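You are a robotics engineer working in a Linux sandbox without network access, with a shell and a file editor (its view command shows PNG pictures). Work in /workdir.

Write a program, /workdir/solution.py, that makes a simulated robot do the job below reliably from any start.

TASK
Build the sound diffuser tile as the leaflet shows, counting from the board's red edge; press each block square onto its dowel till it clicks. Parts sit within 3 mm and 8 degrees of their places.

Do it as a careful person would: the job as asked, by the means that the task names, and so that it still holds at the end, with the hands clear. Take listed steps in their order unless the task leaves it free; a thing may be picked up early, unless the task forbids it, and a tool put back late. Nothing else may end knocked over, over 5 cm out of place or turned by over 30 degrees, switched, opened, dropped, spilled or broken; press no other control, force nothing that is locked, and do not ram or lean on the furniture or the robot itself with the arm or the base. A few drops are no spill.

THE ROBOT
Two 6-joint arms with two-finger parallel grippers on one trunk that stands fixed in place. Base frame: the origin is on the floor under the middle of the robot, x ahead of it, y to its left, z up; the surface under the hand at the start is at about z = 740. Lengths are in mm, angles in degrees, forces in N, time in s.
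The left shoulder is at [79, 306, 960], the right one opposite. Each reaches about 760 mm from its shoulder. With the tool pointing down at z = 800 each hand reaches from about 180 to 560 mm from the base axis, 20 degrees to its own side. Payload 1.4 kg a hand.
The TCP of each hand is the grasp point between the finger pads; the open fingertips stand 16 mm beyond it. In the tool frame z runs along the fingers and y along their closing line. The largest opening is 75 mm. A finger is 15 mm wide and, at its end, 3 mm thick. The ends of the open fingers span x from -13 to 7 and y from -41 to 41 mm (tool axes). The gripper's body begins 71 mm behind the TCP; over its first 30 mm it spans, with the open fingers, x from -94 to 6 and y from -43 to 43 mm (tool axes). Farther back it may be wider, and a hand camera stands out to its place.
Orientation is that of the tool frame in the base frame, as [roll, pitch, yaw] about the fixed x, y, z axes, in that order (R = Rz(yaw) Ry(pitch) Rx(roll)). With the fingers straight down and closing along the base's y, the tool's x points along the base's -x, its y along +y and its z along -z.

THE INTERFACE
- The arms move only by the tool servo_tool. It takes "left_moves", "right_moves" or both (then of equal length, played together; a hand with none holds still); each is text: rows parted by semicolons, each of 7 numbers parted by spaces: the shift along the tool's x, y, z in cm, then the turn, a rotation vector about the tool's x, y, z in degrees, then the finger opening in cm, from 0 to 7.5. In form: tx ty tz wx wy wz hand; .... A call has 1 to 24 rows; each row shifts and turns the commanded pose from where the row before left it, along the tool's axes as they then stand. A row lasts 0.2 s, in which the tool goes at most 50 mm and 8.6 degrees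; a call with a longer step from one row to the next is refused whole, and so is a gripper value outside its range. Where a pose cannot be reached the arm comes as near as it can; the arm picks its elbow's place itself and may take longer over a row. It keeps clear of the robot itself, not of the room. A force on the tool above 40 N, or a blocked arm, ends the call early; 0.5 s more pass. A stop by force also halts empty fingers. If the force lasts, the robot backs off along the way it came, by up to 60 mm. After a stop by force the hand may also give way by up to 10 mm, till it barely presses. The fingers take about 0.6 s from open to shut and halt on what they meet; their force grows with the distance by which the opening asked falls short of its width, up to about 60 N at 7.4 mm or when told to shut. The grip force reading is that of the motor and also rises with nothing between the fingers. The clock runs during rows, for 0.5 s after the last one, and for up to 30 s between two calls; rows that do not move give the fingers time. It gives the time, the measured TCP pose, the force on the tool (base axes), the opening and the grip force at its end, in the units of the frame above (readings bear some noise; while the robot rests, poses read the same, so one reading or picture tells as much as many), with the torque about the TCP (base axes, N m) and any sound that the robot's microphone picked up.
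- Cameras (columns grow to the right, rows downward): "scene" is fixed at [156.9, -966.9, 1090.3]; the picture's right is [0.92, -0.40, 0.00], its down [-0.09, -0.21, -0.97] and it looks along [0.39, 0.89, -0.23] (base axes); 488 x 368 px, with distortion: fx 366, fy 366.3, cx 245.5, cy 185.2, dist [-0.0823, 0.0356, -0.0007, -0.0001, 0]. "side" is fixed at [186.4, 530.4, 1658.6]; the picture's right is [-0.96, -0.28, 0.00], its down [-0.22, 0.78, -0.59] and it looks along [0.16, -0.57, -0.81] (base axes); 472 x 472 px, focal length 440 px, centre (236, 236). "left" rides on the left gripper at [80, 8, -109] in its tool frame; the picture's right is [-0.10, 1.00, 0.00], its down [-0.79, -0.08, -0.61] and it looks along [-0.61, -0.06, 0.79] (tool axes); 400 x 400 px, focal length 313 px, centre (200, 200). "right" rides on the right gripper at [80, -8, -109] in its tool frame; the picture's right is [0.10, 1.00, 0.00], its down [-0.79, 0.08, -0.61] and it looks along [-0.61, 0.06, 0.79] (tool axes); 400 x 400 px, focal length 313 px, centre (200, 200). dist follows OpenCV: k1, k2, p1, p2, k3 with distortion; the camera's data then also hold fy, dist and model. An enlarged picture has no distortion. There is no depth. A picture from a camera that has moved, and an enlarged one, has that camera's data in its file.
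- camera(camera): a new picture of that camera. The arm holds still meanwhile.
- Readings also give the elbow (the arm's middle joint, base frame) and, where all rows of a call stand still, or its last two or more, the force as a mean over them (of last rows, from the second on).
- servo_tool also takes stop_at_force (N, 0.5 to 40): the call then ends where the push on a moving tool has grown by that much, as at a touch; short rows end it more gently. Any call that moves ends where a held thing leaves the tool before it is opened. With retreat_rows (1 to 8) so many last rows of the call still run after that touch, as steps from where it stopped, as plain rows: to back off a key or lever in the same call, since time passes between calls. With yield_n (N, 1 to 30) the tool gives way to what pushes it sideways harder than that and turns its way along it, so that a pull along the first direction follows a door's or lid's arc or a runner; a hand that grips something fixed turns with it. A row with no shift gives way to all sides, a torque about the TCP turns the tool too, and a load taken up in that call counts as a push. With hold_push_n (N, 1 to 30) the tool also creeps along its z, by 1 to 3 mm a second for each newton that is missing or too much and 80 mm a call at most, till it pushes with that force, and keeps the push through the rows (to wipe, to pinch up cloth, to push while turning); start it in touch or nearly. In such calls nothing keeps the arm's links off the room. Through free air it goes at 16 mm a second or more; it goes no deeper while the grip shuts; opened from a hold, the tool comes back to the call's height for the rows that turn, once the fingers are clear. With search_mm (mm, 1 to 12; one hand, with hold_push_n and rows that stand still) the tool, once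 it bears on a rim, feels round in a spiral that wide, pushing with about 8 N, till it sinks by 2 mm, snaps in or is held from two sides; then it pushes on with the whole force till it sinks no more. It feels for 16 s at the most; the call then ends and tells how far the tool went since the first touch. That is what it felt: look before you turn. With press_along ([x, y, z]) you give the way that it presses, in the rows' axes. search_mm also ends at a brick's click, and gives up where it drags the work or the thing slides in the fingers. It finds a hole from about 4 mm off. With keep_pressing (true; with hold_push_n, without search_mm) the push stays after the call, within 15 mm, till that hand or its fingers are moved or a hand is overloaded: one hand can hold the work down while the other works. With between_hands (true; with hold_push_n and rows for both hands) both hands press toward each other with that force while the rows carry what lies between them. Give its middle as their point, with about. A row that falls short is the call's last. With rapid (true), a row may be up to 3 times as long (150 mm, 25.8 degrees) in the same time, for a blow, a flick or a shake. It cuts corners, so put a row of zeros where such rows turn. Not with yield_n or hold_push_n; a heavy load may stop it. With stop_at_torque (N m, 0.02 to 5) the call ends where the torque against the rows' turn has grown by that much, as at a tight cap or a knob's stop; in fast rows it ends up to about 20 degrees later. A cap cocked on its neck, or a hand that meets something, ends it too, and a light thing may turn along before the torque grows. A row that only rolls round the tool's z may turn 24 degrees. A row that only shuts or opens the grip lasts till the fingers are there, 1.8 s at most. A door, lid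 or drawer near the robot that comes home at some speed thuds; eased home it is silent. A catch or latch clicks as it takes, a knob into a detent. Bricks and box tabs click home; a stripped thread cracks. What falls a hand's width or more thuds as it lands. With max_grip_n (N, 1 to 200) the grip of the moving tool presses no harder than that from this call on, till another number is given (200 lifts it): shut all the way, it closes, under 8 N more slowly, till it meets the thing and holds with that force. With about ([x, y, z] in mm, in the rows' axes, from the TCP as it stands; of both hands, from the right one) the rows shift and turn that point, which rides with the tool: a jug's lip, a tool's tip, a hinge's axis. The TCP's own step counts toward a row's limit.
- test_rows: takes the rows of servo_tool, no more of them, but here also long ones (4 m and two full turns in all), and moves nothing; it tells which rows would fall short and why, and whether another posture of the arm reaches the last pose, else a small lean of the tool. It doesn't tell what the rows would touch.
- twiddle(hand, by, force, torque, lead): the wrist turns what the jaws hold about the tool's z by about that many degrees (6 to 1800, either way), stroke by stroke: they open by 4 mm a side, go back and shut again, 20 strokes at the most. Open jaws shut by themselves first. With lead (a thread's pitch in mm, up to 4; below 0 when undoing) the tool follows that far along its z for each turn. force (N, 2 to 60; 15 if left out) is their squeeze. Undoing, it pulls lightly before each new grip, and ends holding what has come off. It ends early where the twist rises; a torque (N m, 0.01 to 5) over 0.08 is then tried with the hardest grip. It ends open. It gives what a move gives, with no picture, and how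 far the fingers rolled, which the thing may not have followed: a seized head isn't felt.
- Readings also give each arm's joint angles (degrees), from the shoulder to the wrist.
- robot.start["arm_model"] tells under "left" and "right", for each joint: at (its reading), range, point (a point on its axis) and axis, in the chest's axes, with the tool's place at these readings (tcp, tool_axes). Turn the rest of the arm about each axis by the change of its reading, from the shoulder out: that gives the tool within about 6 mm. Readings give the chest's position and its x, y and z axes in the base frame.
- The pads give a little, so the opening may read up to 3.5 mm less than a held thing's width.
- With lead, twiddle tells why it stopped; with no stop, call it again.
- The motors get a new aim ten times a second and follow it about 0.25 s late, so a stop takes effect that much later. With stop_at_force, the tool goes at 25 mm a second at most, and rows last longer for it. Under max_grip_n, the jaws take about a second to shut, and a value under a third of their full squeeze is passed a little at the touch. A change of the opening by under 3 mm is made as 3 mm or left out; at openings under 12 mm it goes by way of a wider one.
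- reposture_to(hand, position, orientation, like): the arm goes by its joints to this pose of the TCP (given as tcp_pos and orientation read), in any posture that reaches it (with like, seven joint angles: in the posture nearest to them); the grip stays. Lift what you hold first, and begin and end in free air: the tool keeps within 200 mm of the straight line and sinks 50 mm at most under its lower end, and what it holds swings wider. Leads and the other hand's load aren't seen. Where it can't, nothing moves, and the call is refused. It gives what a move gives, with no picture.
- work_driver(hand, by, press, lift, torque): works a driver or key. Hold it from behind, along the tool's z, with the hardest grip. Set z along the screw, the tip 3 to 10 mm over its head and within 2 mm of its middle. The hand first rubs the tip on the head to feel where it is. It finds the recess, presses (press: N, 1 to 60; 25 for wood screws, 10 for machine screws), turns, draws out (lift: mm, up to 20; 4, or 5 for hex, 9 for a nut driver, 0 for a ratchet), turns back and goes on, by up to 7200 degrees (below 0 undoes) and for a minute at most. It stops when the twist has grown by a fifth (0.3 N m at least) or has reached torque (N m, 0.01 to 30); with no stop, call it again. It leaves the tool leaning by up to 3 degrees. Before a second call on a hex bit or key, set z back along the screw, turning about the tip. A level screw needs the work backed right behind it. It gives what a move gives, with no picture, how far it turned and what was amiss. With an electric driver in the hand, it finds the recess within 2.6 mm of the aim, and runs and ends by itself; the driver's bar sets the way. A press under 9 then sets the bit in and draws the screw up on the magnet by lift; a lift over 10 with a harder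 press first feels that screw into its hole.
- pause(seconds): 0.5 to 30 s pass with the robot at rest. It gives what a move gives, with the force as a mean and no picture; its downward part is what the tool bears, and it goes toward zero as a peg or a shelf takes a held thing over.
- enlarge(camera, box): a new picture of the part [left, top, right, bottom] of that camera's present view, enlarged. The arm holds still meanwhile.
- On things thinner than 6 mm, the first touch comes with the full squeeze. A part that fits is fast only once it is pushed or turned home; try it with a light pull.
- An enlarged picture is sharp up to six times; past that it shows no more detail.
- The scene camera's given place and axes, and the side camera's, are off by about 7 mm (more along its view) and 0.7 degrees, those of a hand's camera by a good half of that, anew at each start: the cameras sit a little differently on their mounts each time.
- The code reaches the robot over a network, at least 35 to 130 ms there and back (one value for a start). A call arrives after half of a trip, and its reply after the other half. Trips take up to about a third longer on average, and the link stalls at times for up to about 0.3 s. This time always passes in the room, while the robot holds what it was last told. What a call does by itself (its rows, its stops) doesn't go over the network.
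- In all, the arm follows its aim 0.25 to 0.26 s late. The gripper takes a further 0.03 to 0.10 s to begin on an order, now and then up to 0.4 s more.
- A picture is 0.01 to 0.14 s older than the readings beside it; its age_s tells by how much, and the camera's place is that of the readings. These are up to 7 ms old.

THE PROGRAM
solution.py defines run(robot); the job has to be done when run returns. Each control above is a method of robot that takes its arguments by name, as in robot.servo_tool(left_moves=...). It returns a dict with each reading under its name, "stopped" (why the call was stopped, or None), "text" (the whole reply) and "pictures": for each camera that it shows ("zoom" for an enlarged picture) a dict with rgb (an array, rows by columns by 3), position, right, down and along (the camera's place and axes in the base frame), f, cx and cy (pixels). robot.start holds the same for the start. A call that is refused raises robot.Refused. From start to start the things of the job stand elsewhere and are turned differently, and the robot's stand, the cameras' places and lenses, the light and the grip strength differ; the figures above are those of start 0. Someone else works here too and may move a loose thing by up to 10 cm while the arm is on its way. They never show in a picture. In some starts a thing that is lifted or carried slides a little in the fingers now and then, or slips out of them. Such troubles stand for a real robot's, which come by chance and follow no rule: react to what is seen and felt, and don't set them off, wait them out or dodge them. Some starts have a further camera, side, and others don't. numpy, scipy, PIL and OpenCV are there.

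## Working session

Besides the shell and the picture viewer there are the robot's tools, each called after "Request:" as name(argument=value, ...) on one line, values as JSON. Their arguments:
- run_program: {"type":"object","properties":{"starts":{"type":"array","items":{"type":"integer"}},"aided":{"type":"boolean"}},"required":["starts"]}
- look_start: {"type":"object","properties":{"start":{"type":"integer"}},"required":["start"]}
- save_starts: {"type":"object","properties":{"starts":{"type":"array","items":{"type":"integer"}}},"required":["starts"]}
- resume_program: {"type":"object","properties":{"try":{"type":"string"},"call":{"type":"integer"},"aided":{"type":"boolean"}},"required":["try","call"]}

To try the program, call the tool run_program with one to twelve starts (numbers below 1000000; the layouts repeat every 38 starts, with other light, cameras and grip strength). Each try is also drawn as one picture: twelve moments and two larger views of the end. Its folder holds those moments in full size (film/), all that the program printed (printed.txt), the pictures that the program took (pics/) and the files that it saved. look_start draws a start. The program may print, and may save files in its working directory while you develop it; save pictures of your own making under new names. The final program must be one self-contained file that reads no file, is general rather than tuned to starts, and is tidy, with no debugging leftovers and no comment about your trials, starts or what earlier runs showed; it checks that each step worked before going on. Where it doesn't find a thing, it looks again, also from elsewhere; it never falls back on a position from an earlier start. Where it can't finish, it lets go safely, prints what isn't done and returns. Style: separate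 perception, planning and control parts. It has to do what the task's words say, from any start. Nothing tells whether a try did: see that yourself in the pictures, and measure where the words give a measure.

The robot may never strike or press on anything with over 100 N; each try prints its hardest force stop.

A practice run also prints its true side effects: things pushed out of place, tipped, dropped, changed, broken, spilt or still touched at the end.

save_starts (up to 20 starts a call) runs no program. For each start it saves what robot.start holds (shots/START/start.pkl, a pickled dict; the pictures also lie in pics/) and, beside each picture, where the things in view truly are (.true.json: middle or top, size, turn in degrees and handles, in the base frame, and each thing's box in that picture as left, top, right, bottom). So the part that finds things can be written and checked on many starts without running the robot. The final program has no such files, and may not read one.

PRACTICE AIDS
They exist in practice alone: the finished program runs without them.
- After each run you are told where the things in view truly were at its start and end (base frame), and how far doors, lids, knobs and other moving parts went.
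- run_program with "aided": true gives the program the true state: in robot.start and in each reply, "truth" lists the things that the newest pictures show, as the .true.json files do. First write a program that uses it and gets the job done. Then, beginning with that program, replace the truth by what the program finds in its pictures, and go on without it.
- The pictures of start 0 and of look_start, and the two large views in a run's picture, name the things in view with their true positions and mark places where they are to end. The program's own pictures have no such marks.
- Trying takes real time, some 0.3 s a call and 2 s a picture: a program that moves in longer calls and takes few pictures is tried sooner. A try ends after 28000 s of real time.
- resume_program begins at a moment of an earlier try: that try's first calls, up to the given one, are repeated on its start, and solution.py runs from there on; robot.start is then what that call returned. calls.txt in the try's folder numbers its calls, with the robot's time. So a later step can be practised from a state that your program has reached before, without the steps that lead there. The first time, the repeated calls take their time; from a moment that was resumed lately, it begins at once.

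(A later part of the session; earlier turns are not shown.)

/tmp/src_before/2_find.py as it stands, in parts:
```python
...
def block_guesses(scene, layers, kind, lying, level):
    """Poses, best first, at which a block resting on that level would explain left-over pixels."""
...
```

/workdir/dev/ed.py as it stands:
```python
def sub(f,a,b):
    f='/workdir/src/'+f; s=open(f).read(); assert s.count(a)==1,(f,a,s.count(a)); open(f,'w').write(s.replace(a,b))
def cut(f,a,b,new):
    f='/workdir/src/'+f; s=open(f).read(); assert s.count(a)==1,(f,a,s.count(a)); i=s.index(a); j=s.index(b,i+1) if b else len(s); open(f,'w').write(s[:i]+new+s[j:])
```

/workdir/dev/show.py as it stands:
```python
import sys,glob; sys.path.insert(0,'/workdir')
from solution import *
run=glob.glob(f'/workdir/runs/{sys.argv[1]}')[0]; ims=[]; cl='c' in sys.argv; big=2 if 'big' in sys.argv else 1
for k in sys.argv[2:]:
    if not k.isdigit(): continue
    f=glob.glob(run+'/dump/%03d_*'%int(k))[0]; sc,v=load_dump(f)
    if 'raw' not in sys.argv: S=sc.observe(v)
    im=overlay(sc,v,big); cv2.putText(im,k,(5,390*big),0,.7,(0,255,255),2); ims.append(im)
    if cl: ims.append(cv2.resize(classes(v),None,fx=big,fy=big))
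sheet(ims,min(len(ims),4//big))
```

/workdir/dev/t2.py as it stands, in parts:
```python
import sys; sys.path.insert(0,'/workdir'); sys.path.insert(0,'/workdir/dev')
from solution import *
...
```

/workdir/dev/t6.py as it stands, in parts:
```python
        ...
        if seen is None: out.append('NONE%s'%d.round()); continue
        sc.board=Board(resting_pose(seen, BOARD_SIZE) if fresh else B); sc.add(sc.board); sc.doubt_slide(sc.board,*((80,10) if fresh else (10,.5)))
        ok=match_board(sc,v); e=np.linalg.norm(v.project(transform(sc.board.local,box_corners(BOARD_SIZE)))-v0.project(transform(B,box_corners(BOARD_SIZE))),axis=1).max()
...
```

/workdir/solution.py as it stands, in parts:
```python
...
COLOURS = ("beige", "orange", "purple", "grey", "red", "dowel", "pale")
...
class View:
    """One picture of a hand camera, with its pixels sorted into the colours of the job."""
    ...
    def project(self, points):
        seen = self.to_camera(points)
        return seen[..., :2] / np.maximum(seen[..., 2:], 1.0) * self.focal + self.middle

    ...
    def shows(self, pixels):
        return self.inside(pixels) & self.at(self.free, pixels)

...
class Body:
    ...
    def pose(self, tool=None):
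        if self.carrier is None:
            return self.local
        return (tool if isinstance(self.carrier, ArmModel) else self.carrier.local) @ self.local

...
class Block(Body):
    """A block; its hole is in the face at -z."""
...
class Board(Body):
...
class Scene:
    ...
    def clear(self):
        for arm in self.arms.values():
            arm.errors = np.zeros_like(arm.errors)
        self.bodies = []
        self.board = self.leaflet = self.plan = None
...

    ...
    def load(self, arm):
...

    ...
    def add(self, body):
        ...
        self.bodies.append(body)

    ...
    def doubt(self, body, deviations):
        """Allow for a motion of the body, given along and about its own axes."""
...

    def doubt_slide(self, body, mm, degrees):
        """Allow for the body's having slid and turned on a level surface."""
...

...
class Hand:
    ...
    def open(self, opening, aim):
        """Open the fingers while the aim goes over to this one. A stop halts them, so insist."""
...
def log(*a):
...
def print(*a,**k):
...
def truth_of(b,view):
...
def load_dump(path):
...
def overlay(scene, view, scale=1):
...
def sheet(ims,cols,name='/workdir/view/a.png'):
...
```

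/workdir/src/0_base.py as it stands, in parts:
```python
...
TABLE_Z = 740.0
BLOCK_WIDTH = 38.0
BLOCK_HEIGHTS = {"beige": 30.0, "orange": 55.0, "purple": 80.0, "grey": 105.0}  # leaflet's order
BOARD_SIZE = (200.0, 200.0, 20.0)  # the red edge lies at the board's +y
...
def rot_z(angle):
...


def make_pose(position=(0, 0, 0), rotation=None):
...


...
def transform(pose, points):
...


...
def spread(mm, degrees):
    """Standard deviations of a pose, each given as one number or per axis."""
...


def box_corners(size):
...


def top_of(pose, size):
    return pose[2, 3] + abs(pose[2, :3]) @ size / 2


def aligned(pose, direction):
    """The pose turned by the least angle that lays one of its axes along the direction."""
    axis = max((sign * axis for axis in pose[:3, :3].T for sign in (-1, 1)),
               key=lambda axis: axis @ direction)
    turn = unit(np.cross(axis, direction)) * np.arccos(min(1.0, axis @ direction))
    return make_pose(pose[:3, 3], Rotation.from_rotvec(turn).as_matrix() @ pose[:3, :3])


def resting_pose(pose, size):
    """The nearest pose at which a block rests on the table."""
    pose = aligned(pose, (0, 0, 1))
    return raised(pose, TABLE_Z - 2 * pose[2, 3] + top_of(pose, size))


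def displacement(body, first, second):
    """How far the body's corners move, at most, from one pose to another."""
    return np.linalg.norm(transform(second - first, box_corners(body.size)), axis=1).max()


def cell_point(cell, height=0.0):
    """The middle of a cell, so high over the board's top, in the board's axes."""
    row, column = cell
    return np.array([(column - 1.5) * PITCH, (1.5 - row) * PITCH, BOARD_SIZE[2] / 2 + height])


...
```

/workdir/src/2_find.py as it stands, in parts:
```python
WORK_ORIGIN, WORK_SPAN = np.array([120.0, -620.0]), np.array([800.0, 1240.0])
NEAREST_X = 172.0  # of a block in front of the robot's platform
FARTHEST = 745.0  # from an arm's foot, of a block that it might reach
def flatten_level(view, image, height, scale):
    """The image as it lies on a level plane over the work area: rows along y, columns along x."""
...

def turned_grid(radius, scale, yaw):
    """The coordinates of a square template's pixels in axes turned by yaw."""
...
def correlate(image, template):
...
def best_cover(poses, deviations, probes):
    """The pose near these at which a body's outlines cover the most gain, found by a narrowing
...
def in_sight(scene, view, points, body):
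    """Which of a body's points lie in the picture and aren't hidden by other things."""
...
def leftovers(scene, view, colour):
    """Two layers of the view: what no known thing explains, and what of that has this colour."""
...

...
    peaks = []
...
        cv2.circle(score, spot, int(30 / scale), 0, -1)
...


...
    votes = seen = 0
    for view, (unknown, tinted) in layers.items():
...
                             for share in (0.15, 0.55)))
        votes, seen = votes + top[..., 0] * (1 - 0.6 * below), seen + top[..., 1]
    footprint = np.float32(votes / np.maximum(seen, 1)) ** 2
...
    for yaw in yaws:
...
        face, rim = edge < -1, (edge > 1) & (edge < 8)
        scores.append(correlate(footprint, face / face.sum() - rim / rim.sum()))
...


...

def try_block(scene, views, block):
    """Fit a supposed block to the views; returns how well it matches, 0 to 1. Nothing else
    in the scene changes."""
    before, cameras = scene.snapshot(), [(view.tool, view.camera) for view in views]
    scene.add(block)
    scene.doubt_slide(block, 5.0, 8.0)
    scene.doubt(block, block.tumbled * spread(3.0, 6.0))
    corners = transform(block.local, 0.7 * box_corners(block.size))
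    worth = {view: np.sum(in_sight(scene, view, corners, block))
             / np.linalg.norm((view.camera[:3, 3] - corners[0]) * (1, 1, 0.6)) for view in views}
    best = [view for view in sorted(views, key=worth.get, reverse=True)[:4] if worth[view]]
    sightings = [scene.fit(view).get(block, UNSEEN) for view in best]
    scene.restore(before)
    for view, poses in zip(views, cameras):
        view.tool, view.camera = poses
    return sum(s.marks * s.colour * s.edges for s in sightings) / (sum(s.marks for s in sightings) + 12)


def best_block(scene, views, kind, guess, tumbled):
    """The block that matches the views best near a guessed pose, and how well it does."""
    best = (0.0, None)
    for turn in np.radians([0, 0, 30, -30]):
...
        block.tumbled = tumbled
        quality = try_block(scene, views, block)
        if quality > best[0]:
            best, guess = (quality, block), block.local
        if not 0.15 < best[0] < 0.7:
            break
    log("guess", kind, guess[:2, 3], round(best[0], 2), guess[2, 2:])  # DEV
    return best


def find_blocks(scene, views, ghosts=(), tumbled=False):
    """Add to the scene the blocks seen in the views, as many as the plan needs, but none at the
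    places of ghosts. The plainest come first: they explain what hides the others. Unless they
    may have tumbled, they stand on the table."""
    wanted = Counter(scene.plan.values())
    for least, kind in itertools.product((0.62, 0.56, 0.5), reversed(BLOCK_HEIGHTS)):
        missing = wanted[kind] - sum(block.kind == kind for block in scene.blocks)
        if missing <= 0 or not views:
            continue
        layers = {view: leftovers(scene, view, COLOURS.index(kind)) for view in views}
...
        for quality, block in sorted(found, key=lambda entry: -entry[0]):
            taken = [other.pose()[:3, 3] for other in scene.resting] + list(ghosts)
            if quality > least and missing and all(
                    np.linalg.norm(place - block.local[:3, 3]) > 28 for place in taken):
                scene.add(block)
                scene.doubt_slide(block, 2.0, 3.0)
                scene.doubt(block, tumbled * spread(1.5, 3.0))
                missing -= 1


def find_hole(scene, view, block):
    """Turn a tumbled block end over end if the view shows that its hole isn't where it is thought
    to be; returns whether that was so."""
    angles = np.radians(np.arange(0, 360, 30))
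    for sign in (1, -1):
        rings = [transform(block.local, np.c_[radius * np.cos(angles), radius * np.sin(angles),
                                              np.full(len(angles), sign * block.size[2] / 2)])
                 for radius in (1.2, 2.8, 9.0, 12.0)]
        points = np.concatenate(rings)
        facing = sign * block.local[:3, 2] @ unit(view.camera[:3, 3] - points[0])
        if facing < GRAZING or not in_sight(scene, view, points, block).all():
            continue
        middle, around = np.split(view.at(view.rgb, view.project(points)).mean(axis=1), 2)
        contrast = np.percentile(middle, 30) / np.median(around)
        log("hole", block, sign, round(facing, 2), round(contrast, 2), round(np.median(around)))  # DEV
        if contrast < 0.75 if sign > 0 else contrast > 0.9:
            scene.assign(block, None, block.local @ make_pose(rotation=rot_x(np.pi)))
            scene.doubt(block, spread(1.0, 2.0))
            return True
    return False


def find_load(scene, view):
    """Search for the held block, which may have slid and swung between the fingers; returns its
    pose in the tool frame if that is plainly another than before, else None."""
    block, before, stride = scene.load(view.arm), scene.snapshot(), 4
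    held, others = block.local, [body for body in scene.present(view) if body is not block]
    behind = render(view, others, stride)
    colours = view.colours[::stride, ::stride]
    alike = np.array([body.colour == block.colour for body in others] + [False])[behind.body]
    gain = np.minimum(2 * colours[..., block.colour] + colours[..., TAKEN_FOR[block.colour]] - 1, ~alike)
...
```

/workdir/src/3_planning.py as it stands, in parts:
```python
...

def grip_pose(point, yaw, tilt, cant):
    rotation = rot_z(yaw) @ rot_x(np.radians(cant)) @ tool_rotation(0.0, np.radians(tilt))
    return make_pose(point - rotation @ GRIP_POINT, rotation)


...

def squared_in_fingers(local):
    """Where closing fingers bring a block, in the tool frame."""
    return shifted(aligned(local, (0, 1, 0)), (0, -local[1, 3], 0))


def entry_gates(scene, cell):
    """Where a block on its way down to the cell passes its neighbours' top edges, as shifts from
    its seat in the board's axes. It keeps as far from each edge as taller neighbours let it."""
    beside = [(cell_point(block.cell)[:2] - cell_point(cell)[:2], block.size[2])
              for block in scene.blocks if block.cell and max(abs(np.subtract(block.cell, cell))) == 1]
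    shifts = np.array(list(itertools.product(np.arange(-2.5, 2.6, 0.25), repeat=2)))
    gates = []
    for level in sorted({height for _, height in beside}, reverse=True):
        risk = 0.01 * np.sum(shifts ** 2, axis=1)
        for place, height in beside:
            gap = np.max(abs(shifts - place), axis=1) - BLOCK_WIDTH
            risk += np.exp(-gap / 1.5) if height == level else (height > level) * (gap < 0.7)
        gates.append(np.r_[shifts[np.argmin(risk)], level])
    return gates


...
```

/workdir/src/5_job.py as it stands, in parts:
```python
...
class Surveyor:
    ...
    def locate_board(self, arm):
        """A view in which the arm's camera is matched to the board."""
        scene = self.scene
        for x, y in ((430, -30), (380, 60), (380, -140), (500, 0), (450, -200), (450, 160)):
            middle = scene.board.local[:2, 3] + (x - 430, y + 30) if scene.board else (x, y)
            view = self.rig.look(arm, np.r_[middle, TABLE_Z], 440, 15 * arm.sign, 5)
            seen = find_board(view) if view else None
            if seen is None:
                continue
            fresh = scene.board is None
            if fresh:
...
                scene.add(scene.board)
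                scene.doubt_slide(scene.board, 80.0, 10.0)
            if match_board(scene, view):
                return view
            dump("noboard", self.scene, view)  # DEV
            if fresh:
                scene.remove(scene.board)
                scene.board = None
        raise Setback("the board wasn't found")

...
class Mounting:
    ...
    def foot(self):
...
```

View /workdir/view/a.png

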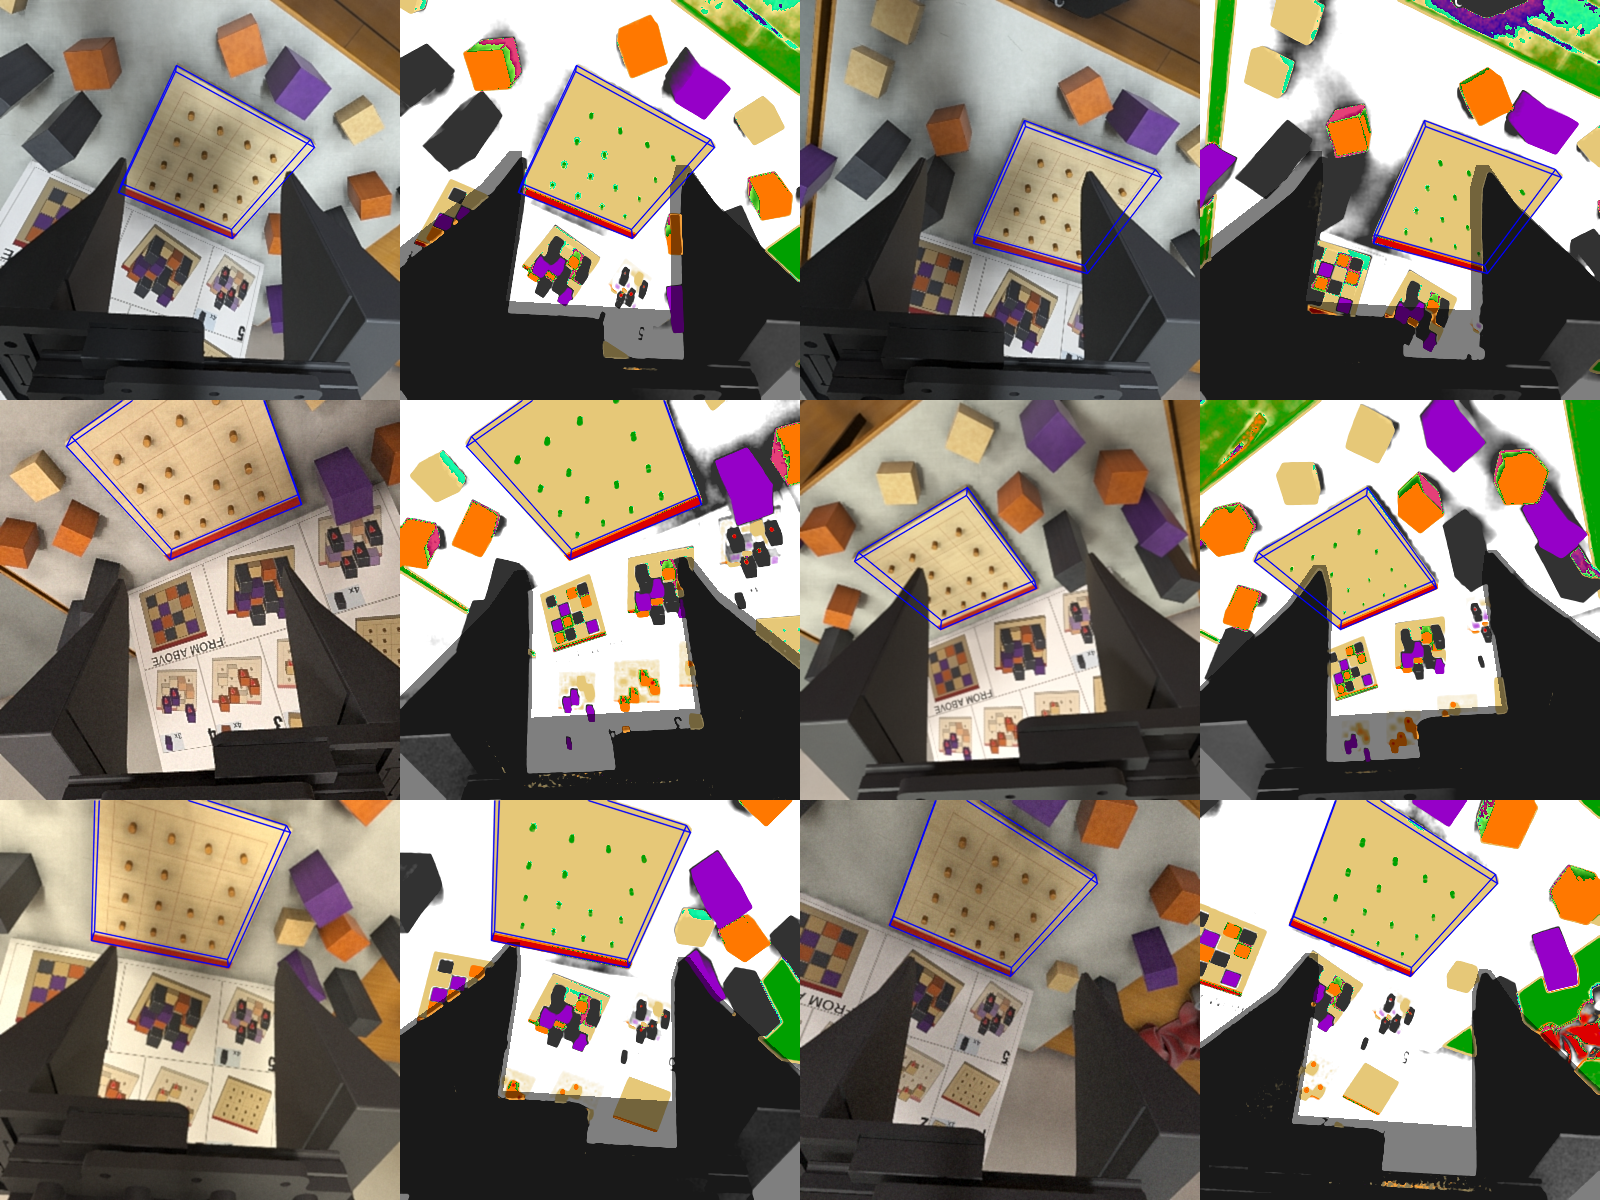

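```bash
cd /workdir; cat > /tmp/e3.py <<'EOF'
import sys; sys.path.insert(0,'/workdir/dev')
from ed import *
sub('5_job.py','scene.board = Board(seen)','scene.board = Board(resting_pose(seen, BOARD_SIZE))')
sub('../dev/t6.py','Board(seen if fresh else B)','Board(resting_pose(seen, BOARD_SIZE) if fresh else B)')
s=open('/workdir/src/3_planning.py').read()
def take(a,b):
    global s
    i=s.index(a); j=s.index(b,i+1); t=s[i:j]; s=s[:i]+s[j:]; return t
moved=take('def top_of(','def grip_pose(')+take('def aligned(','def squared_in_fingers(')+take('def resting_pose(','def entry_gates(')
open('/workdir/src/3_planning.py','w').write(s)
s=open('/workdir/src/2_find.py').read()
moved+=take('def displacement(','def find_load(')
open('/workdir/src/2_find.py','w').write(s)
sub('0_base.py','def cell_point(',moved+'def cell_point(')
cut('2_find.py','def block_guesses(','def try_block(','''def best_places(scene, score, scale, least, most):
    """The highest peaks of a score over the work area, within reach: (index, place) each."""
    places = WORK_ORIGIN + scale * np.dstack(np.indices(score.shape)[::-1])
    score = score * (places[..., 0] > NEAREST_X) * np.any(
        [np.linalg.norm(places - arm.foot[:2, 3], axis=2) < FARTHEST for arm in scene.arms.values()], axis=0)
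    peaks = []
    while len(peaks) < most and score.max() >= least:
        spot = cv2.minMaxLoc(score)[3]
        peaks.append((spot[::-1], places[spot[::-1]]))
        cv2.circle(score, spot, int(30 / scale), 0, -1)
    return peaks


def standing_guesses(scene, layers, kind):
    """Poses at which a block that stands on the table would explain left-over pixels."""
    scale, height = 2.0, BLOCK_HEIGHTS[kind]
    votes = seen = 0
    for view, (unknown, tinted) in layers.items():
        top = flatten_level(view, np.dstack([tinted, unknown]), TABLE_Z + height, scale)
        below = np.maximum(*(flatten_level(view, unknown - tinted, TABLE_Z + share * height, scale)
                             for share in (0.15, 0.55)))
        votes, seen = votes + top[..., 0] * (1 - 0.6 * below), seen + top[..., 1]
    footprint = np.float32(votes / np.maximum(seen, 1)) ** 2
    yaws, scores = np.radians(np.arange(0, 90, 10)), []
    for yaw in yaws:
        edge = np.abs(turned_grid(BLOCK_WIDTH / 2 + 22, scale, yaw)).max(axis=0) - BLOCK_WIDTH / 2
        face, rim = edge < -1, (edge > 1) & (edge < 8)
        scores.append(correlate(footprint, face / face.sum() - rim / rim.sum()))
    turns = yaws[np.argmax(scores, axis=0)]
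    return [make_pose(np.r_[place, TABLE_Z + height / 2], rot_z(turns[index]))
            for index, place in best_places(scene, np.max(scores, axis=0), scale, 0.2, 8)]


def fallen_guesses(scene, layers, kind):
    """Poses at which a block that lies or leans anyhow would explain left-over pixels."""
    scale, levels, scores = 4.0, TABLE_Z + np.arange(20, 150, 15), []
    for level in levels:
        flat = sum(flatten_level(view, np.dstack(pair), level, scale) for view, pair in layers.items())
        scores.append(cv2.blur((flat[..., 1] / (flat[..., 0] + 0.5)) ** 3, (9, 9)))
    heights = levels[np.argmax(scores, axis=0)]
    corners, guesses = box_corners(Block(kind, None).size), []
    for index, place in best_places(scene, np.max(scores, axis=0), scale, 0.15, 3):
        middle = np.r_[place, heights[index]]
        views = sorted((view for view in layers if view.shows(view.project(middle))),
                       key=lambda view: np.linalg.norm(view.camera[:3, 3] - middle))[:5]
        poses = [make_pose(middle, turn) for turn in Rotation.random(400, random_state=0).as_matrix()]
        probes = [(view, 2.3 * layers[view][1] - layers[view][0] - 0.05, corners) for view in views]
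        if probes:
            guesses.append(best_cover(poses, spread(6.0, 16.0), probes))
    return guesses


''')
cut('2_find.py','def best_block(','def find_hole(','''def best_block(scene, views, kind, guess, tumbled):
    """The block that matches the views best near a guessed pose, and how well it does."""
    best = (0.0, None)
    for turn in np.radians([0, 0, 30, -30]):
        block = Block(kind, guess @ make_pose(rotation=rot_z(turn)))
        block.tumbled = tumbled
        quality = try_block(scene, views, block)
        if quality > best[0]:
            best, guess = (quality, block), block.local
        if not 0.15 < best[0] < 0.7:
            break
    log("guess", kind, guess[:2, 3], round(best[0], 2), guess[2, 2:])  # DEV
    return best


def find_blocks(scene, views, ghosts=(), tumbled=False):
    """Add to the scene the blocks seen in the views, as many as the plan needs, but none at the
    places of ghosts. The plainest come first: they explain what hides the others. Unless they
    may have tumbled, they stand on the table."""
    wanted = Counter(scene.plan.values())
    for least, kind in itertools.product((0.62, 0.56, 0.5), reversed(BLOCK_HEIGHTS)):
        missing = wanted[kind] - sum(block.kind == kind for block in scene.blocks)
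        if missing <= 0 or not views:
            continue
        layers = {view: leftovers(scene, view, COLOURS.index(kind)) for view in views}
        guesses = standing_guesses(scene, layers, kind)
        guesses += fallen_guesses(scene, layers, kind) if tumbled else []
        found = [best_block(scene, views, kind, guess, tumbled) for guess in guesses]
        for quality, block in sorted(found, key=lambda entry: -entry[0]):
            taken = [other.pose()[:3, 3] for other in scene.resting] + list(ghosts)
            if quality > least and missing and all(
                    np.linalg.norm(place - block.local[:3, 3]) > 28 for place in taken):
                scene.add(block)
                scene.doubt_slide(block, 2.0, 3.0)
                scene.doubt(block, tumbled * spread(1.5, 3.0))
                missing -= 1


''')
EOF
python3 /tmp/e3.py && python3 dev/build.py; cat > dev/t8.py <<'EOF'
# missing-block search on the hint dumps of runs
import sys,glob,re; sys.path.insert(0,'/workdir')
import solution as S
from solution import *
ims=[]; L=[]; S.log=lambda *a:L.append(a)
for run in sys.argv[1:]:
    fs=sorted(glob.glob(run+'/dump/*_hint.pkl')); groups=[]
    for f in fs:
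        k=int(f.split('/')[-1][:3])
        if groups and k==groups[-1][-1][0]+1: groups[-1].append((k,f))
        else: groups.append([(k,f)])
    for g in groups[:3]:
        try: sc,_=load_dump(g[-1][1])
        except Exception as e: print(run,e); continue
        views=[]; T=[]
        for k,f in g:
            d=pickle.load(open(f,'rb')); v=View(sc.arms[d['side']],d['picture'],d['opening']); v.tool,v.camera=d['poses']; v.truth=d['truth']; views.append(v); T+=v.truth or []
        old=list(sc.blocks); t=time.time(); L.clear(); find_blocks(sc,views,(),True)
        print(run[5:],g[0][0],'%.0fs'%(time.time()-t),'complete' if sc.complete else 'INCOMPLETE',[a[3] for a in L])
        for b in sc.blocks:
            if b not in old:
                views[0].truth=T; t=truth_of(b,views[0]); print('    ',b,b.local[:3,3],'tilt %.0f'%np.degrees(np.arccos(b.local[2,2])),t and (t['centre'],t['tilt']))
                v=max(views,key=lambda v:in_sight(sc,v,transform(b.local,box_corners(b.size)),b).sum()); ims.append(overlay(sc,v))
if ims: sheet(ims[:12],4)
EOF
ls -d runs/0[12]*/dump/*_hint.pkl | cut -d/ -f1-2 | uniq -c; python3 dev/t8.py $(ls -d runs/02[4-9]*/dump/*_hint.pkl | cut -d/ -f1-2 | uniq)
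```

```text
      4 runs/021_start38
      4 runs/021_start39
     20 runs/021_start41
      4 runs/021_start46
      4 runs/021_start48
     16 runs/021_start51
     12 runs/021_start61
      4 runs/028_start77
      4 runs/028_start84
     20 runs/029_start16
      4 runs/029_start20
      4 runs/029_start22
     12 runs/029_start27
028_start77 40 5s complete [0.85, 0.84, 0.51, 0.85]
     beige block [566.8 160.4 754.5] tilt 1 ([569.0, 165.0, 755.0], 0)
028_start84 40 7s complete [0.85, 0.1, 0.8, 0.62, 0.79]
     beige block [ 323.5 -219.6  755.3] tilt 2 ([334.0, -218.0, 755.0], 0)
029_start16 42 8s complete [0.39, 0.09, 0.03, 0.1, 0.06, 0.88, 0.86, 0.13]
     beige block [ 315.9 -169.   759.1] tilt 90 ([314.0, -164.0, 759.0], 90)
029_start16 83 6s complete [0.43, 0.07, 0.16, 0.88, 0.87, 0.88]
     orange block [482.  -96.1 770.9] tilt 124 ([480.0, -92.0, 772.0], 124)
029_start16 92 7s complete [0.27, 0.06, 0.08, 0.81, 0.14, 0.24]
     orange block [481.7 -96.3 770.4] tilt 55 ([480.0, -92.0, 772.0], 124)
029_start20 34 3s complete [0.87, 0.86, 0.87, 0.87]
     beige block [ 487.3 -365.1  754.8] tilt 0 ([487.0, -364.0, 755.0], 0)
029_start22 44 5s complete [0.81, 0.0, 0.24, 0.1, 0.08, 0.24, 0.0, 0.07, 0.81, 0.3, 0.1]
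     beige block [ 538.2 -280.   754.7] tilt 1 ([530.0, -271.0, 755.0], 0)
029_start27 90 4s INCOMPLETE [0.79, 0.79, 0.8, 0.79]
     purple block [ 505.9 -195.8  778.6] tilt 1 ([497.0, -197.0, 780.0], 0)
029_start27 101 1s INCOMPLETE []
029_start27 113 1s INCOMPLETE []
```

View /workdir/view/a.png

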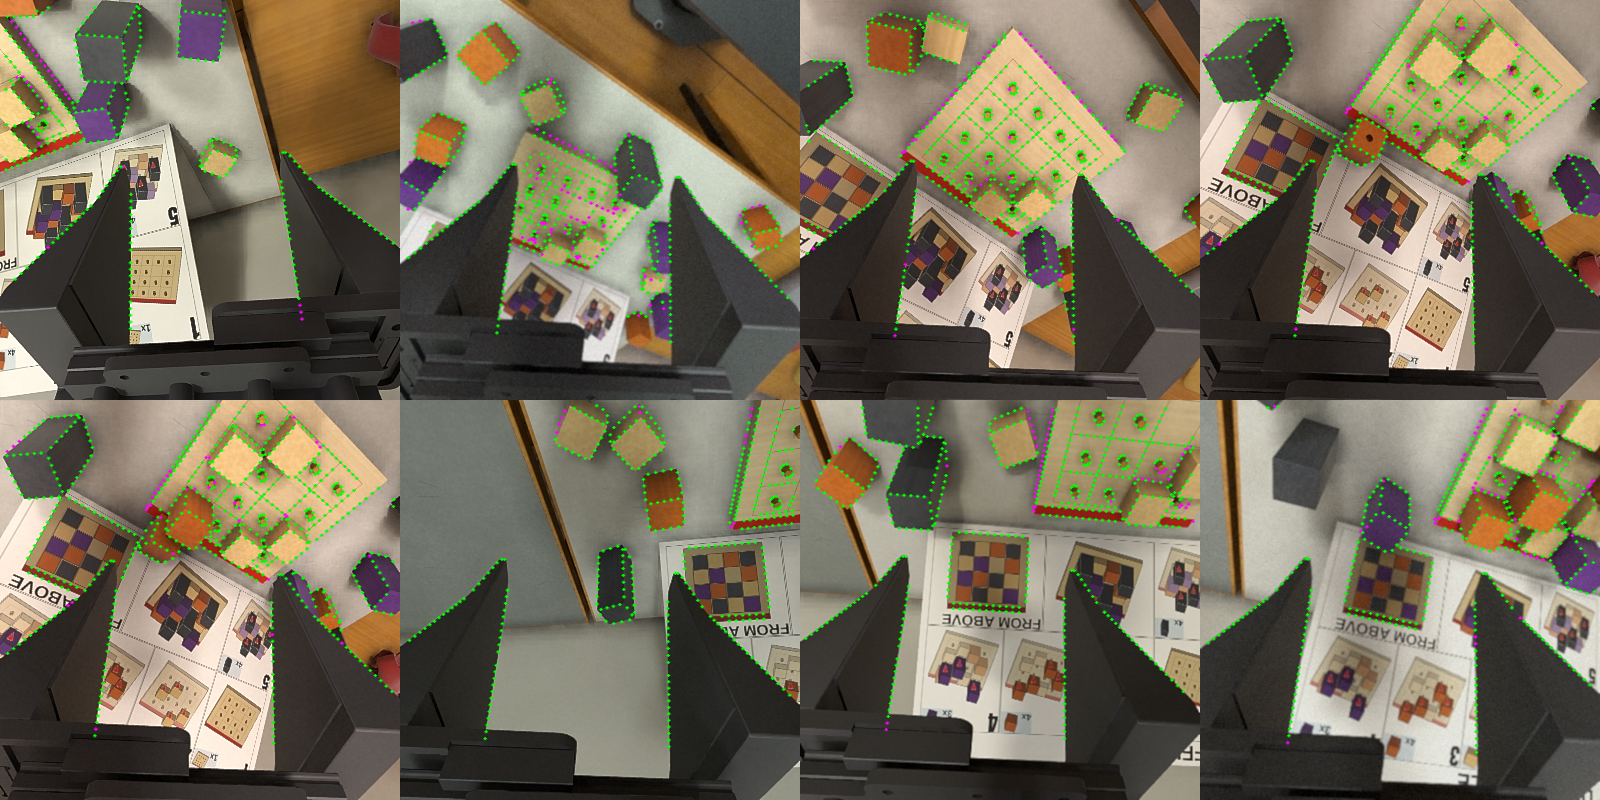

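```bash
cd /workdir; grep -n "hole\|SETBACK" runs/029_start22/log.txt | cut -c1-150 | head -40; echo; grep -h "^hole" runs/02[89]*/log.txt | awk '{print $4,$5,$6,$7}' | sort | tr '\n' ';'; echo; grep -n "SLID\|SETBACK\|^load" runs/029_start24/log.txt | cut -c1-150 | head -40
```

```text
79:SETBACK 246.7 129 the beige block isn't under the fingers
85:SETBACK 259.1 137 the beige block isn't where it was
112:hole beige block 1 0.71 0.98 156
114:hole beige block 1 0.67 0.67 116
115:SETBACK 310.0 152 the beige block has its hole at the other end
117:hole beige block -1 0.63 1.0 166
118:SETBACK 315.2 156 the beige block has its hole at the other end
122:hole beige block 1 0.92 0.98 142
123:hole beige block 1 0.84 1.01 149
124:hole beige block 1 0.88 1.0 163
127:hole beige block 1 0.87 0.66 119
128:SETBACK 338.2 168 the beige block has its hole at the other end
130:hole beige block -1 0.63 1.0 181
131:SETBACK 350.1 173 the beige block has its hole at the other end
149:hole beige block 1 0.58 0.99 172
151:hole beige block 1 0.73 1.0 159
153:hole beige block 1 0.48 0.99 185
160:hole beige block 1 0.71 0.98 161
162:hole beige block 1 0.68 0.7 126
163:SETBACK 480.4 236 the beige block has its hole at the other end
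165:hole beige block -1 0.63 0.99 181
166:SETBACK 485.4 240 the beige block has its hole at the other end
169:hole beige block 1 0.93 0.98 130
170:hole beige block 1 0.84 1.0 155
173:hole beige block 1 0.87 0.84 89

-1 0.45 0.49 141;-1 0.53 0.59 129;-1 0.55 0.58 114;-1 0.63 0.99 181;-1 0.63 1.0 166;-1 0.63 1.0 181;1 0.47 0.97 123;1 0.48 0.99 185;1 0.54 1.0 142;1 0.58 0.99 172;1 0.67 0.67 116;1 0.68 0.7 126;1 0.71 0.98 156;1 0.71 0.98 161;1 0.73 1.0 159;1 0.73 1.04 73;1 0.74 0.95 54;1 0.75 0.99 97;1 0.76 1.0 66;1 0.77 0.98 124;1 0.79 1.01 108;1 0.8 0.96 134;1 0.84 0.99 155;1 0.84 1.0 155;1 0.84 1.01 149;1 0.86 1.0 171;1 0.87 0.66 119;1 0.87 0.84 89;1 0.88 1.0 163;1 0.91 1.03 53;1 0.92 0.98 142;1 0.92 0.99 167;1 0.93 0.98 130;
83:SLID 49 172 [-0.2 -2.6  0.1] [-0.3  0.4  0.3]
250:load 213 21 [  3.8  -0.3  -0.4   2.5 -21.    1.5]
251:SLID 119 475 [ 7.4 -1.8  3.3] [ -2.5 -21.4  -2.2]
253:SETBACK 907.6 475 the grey block has slid in the fingers
254:load 310 133 [-3.8  0.1  2.1 -3.1 22.1 -1.6]
255:SLID 120 479 [-7.5  1.4 -0.8] [ 1.7 21.2  1.3]
264:load 272 16 [-0.5  0.4  4.6  1.6  6.1  0. ]
265:SLID 124 494 [-1.7 -0.6 -4.7] [-1.5  6.2 -0.7]
267:SETBACK 940.7 494 the grey block has slid in the fingers
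268:load 302 102 [ 0.7 -0.4 -4.  -1.6 -5.7 -0. ]
269:SLID 125 498 [1.5 0.5 4.7] [ 1.2 -6.1 -0.2]
279:load 270 13 [-2.3  0.5 -0.5  1.9  6.9 -0.1]
280:SLID 129 513 [-1.9 -0.5  0.7] [-1.4  7.  -0.5]
282:SETBACK 973.3 513 the grey block has slid in the fingers
283:load 301 103 [ 1.5 -0.1  0.5 -0.9 -5.9 -0.1]
284:SLID 130 517 [ 2.   0.6 -0.5] [ 1.4 -6.9 -0.2]
294:load 266 16 [-2.6  0.6 -0.2  2.   6.9  0.1]
295:SLID 134 530 [-2.  -0.9  0.6] [-1.6  6.6 -1.5]
297:SETBACK 1000.2 530 the grey block has slid in the fingers
298:SLID 135 534 [ 2.4  0.9 -0.6] [ 1.4 -6.3  0.6]
335:load 204 16 [  3.3  -0.4  -1.1   3.6 -24.5   2.4]
336:SLID 150 603 [ 9.6 -2.7  4.4] [ -3.1 -25.6  -3.7]
338:SETBACK 1137.1 603 the grey block has slid in the fingers
339:load 310 109 [-1.6  0.8  1.4 -4.8 23.5 -2.9]
340:SLID 151 607 [-10.1   2.2  -0.2] [ 2.4 25.3  3. ]
349:load 273 18 [-0.5  0.1  0.5 -0.2 -0.2 -0.1]
354:load 220 13 [  3.1   0.2  -0.6  -4.4 -17.   -2.5]
355:SLID 156 626 [6.  3.1 2.1] [  4.  -17.5   5. ]
359:SETBACK 1177.4 626 the grey block has slid in the fingers
360:load 307 113 [-2.9 -0.4  1.3  5.4 17.4  3.6]
361:SLID 157 630 [-6.2 -2.7 -0.2] [-4.3 17.4 -5.4]
373:load 266 16 [-2.9  0.5  0.   2.   7.4  0.1]
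374:SLID 161 644 [-1.7 -0.7  0.7] [-1.9  7.8 -1.1]
377:SETBACK 1209.0 644 the grey block has slid in the fingers
378:load 290 92 [ 2.5 -0.2  0.7 -1.4 -7.7 -0. ]
379:SLID 162 648 [ 1.9  0.7 -0.5] [ 1.5 -7.6  0.3]
393:load 220 12 [-0.2  0.1  0.1 -0.2 -0.1 -0.3]
398:load 193 12 [  3.1  -3.   -0.8   1.2 -26.2   1.3]
399:SLID 168 669 [ 9.9 -3.8  4.6] [ -1.2 -26.3  -1.7]
401:SETBACK 1253.3 669 the grey block has slid in the fingers
```

```bash
cd /workdir; python3 dev/show.py 029_start22 48 49 50 51; cp view/a.png view/b.png; python3 dev/show.py 029_start24 raw c 119 124 129 156; python3 -c "
import cv2,numpy as np
cv2.imwrite('/workdir/view/a.png',np.vstack([cv2.imread('/workdir/view/b.png'),cv2.imread('/workdir/view/a.png')]))"
```

```text
(no output)
```

View /workdir/view/a.png

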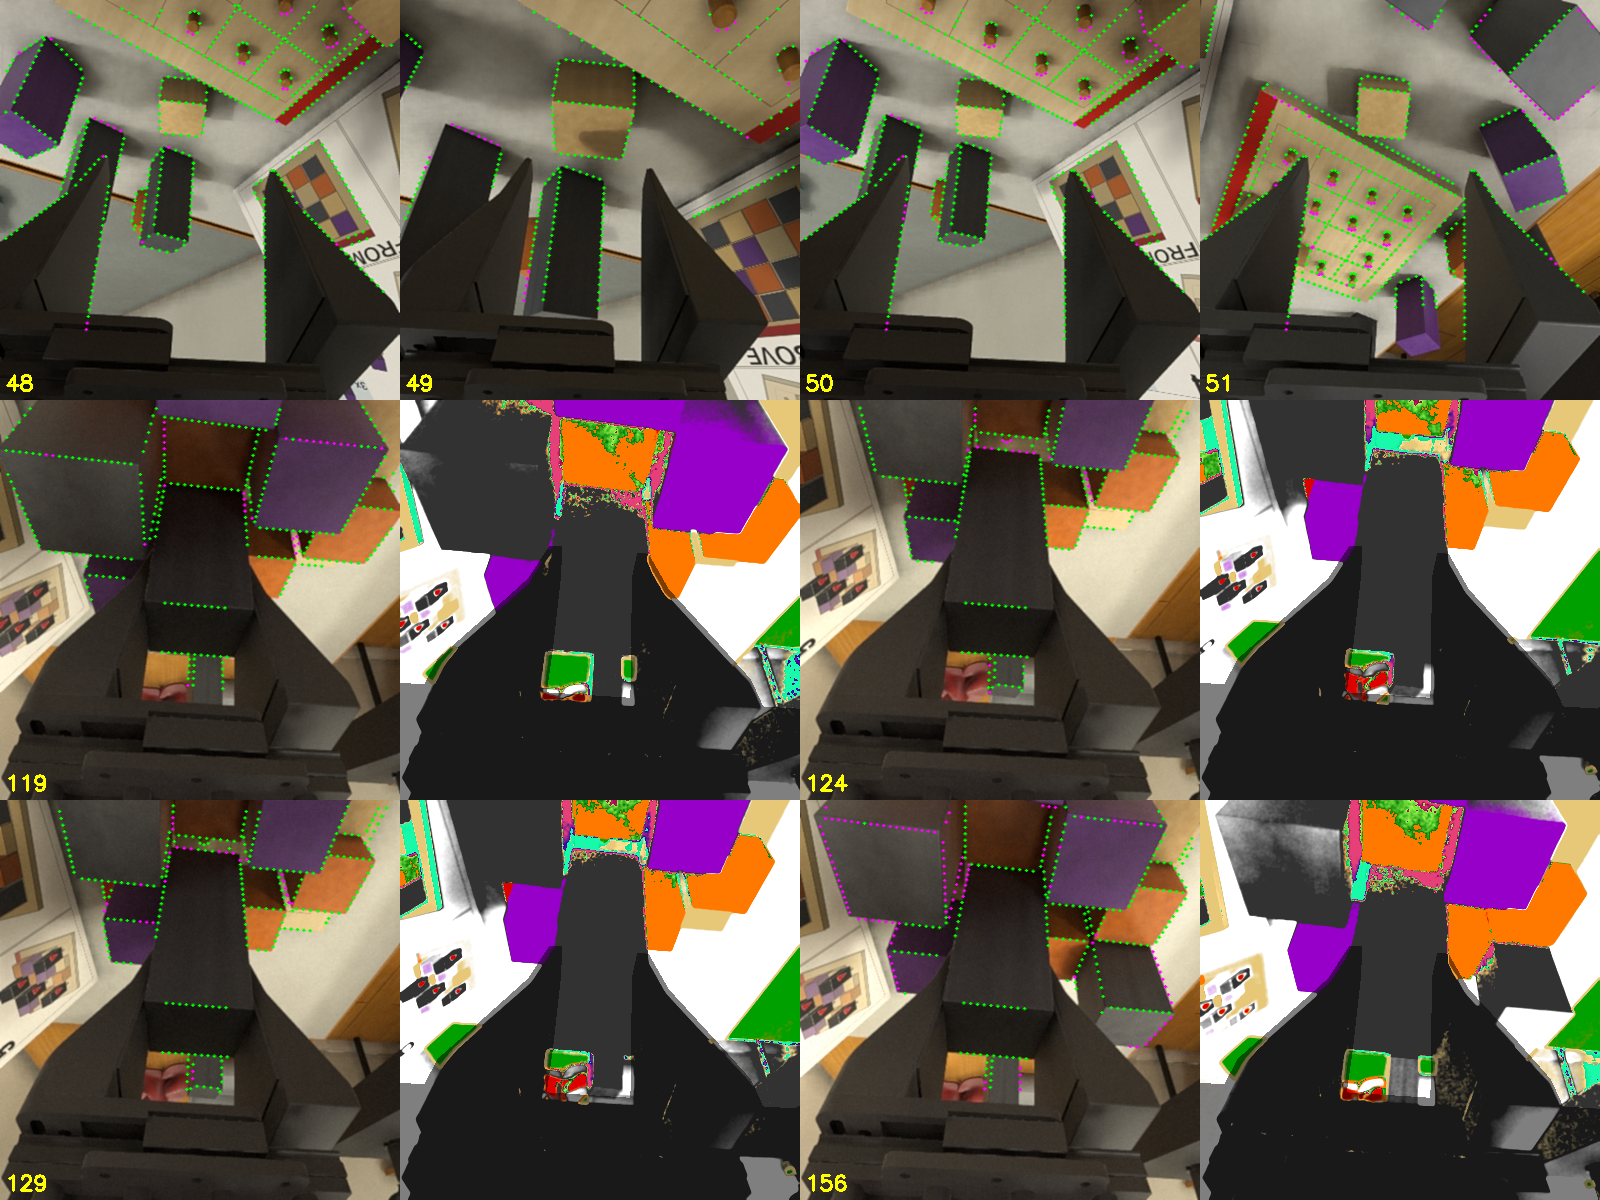

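```bash
cd /workdir; grep -A1 "^load" runs/02[5-9]*/log.txt | grep -v start24 | sed 's#runs/##; s#/log.txt##' | grep "load\|SLID" | cut -c1-120 | head -60; grep -n "SETBACK\|MOVED" runs/029_start27/log.txt | cut -c1-140
```

```text
029_start18:load 272 24 [-3.1  0.3  0.6  1.3  5.1  0.6]
029_start18:load 257 30 [-2.7  0.4  0.5  0.6  4.5 -0.3]
029_start21:load 285 62 [ 2.2  0.1  1.9  0.7 -3.3  0.1]
029_start21-SLID 88 336 [ 0.  -0.1 -4.5] [-1.3 -0.1  0.2]
029_start21:load 341 34 [-0.4  0.1  2.6  1.1  3.4  0.4]
029_start21-SLID 109 426 [-0.2  0.3 -5. ] [ 0.1 -0.3 -0.9]
029_start22:load 324 103 [12.7 -0.  22.2  0.1 -0.5  0.1]
029_start22-SLID 140 566 [ -1.4   0.1 -23.8] [-0.  -0.3 -0. ]
029_start27:load 225 73 [ 2.5  0.1  6.   0.8 -8.2 -0.1]
029_start27-SLID 63 581 [ 0.  -0.2 -5.8] [5.9 0.1 0.1]
029_start27:load 260 10 [-3.4 -0.1  0.2 -0.1  4.7  0.1]
029_start28:load 299 63 [ 1.7  0.   2.3  0.9 -3.1  0.3]
029_start28-SLID 76 287 [ 0.1 -0.8 -5. ] [-2.   0.1 -0.1]
029_start28:load 240 115 [ 3.5 -0.3 20.7  0.1 -0.8  0.3]
029_start28-SLID 80 311 [ -0.1  -0.2 -20.5] [-0.4 -0.7 -0.6]
029_start29:load 199 12 [-0.6  0.   0.7 -0.6 -0.4 -0.5]
123:SETBACK 974.1 581 the orange block has slid in the fingers
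192:SETBACK 1518.6 914 the block slipped from the right hand
```

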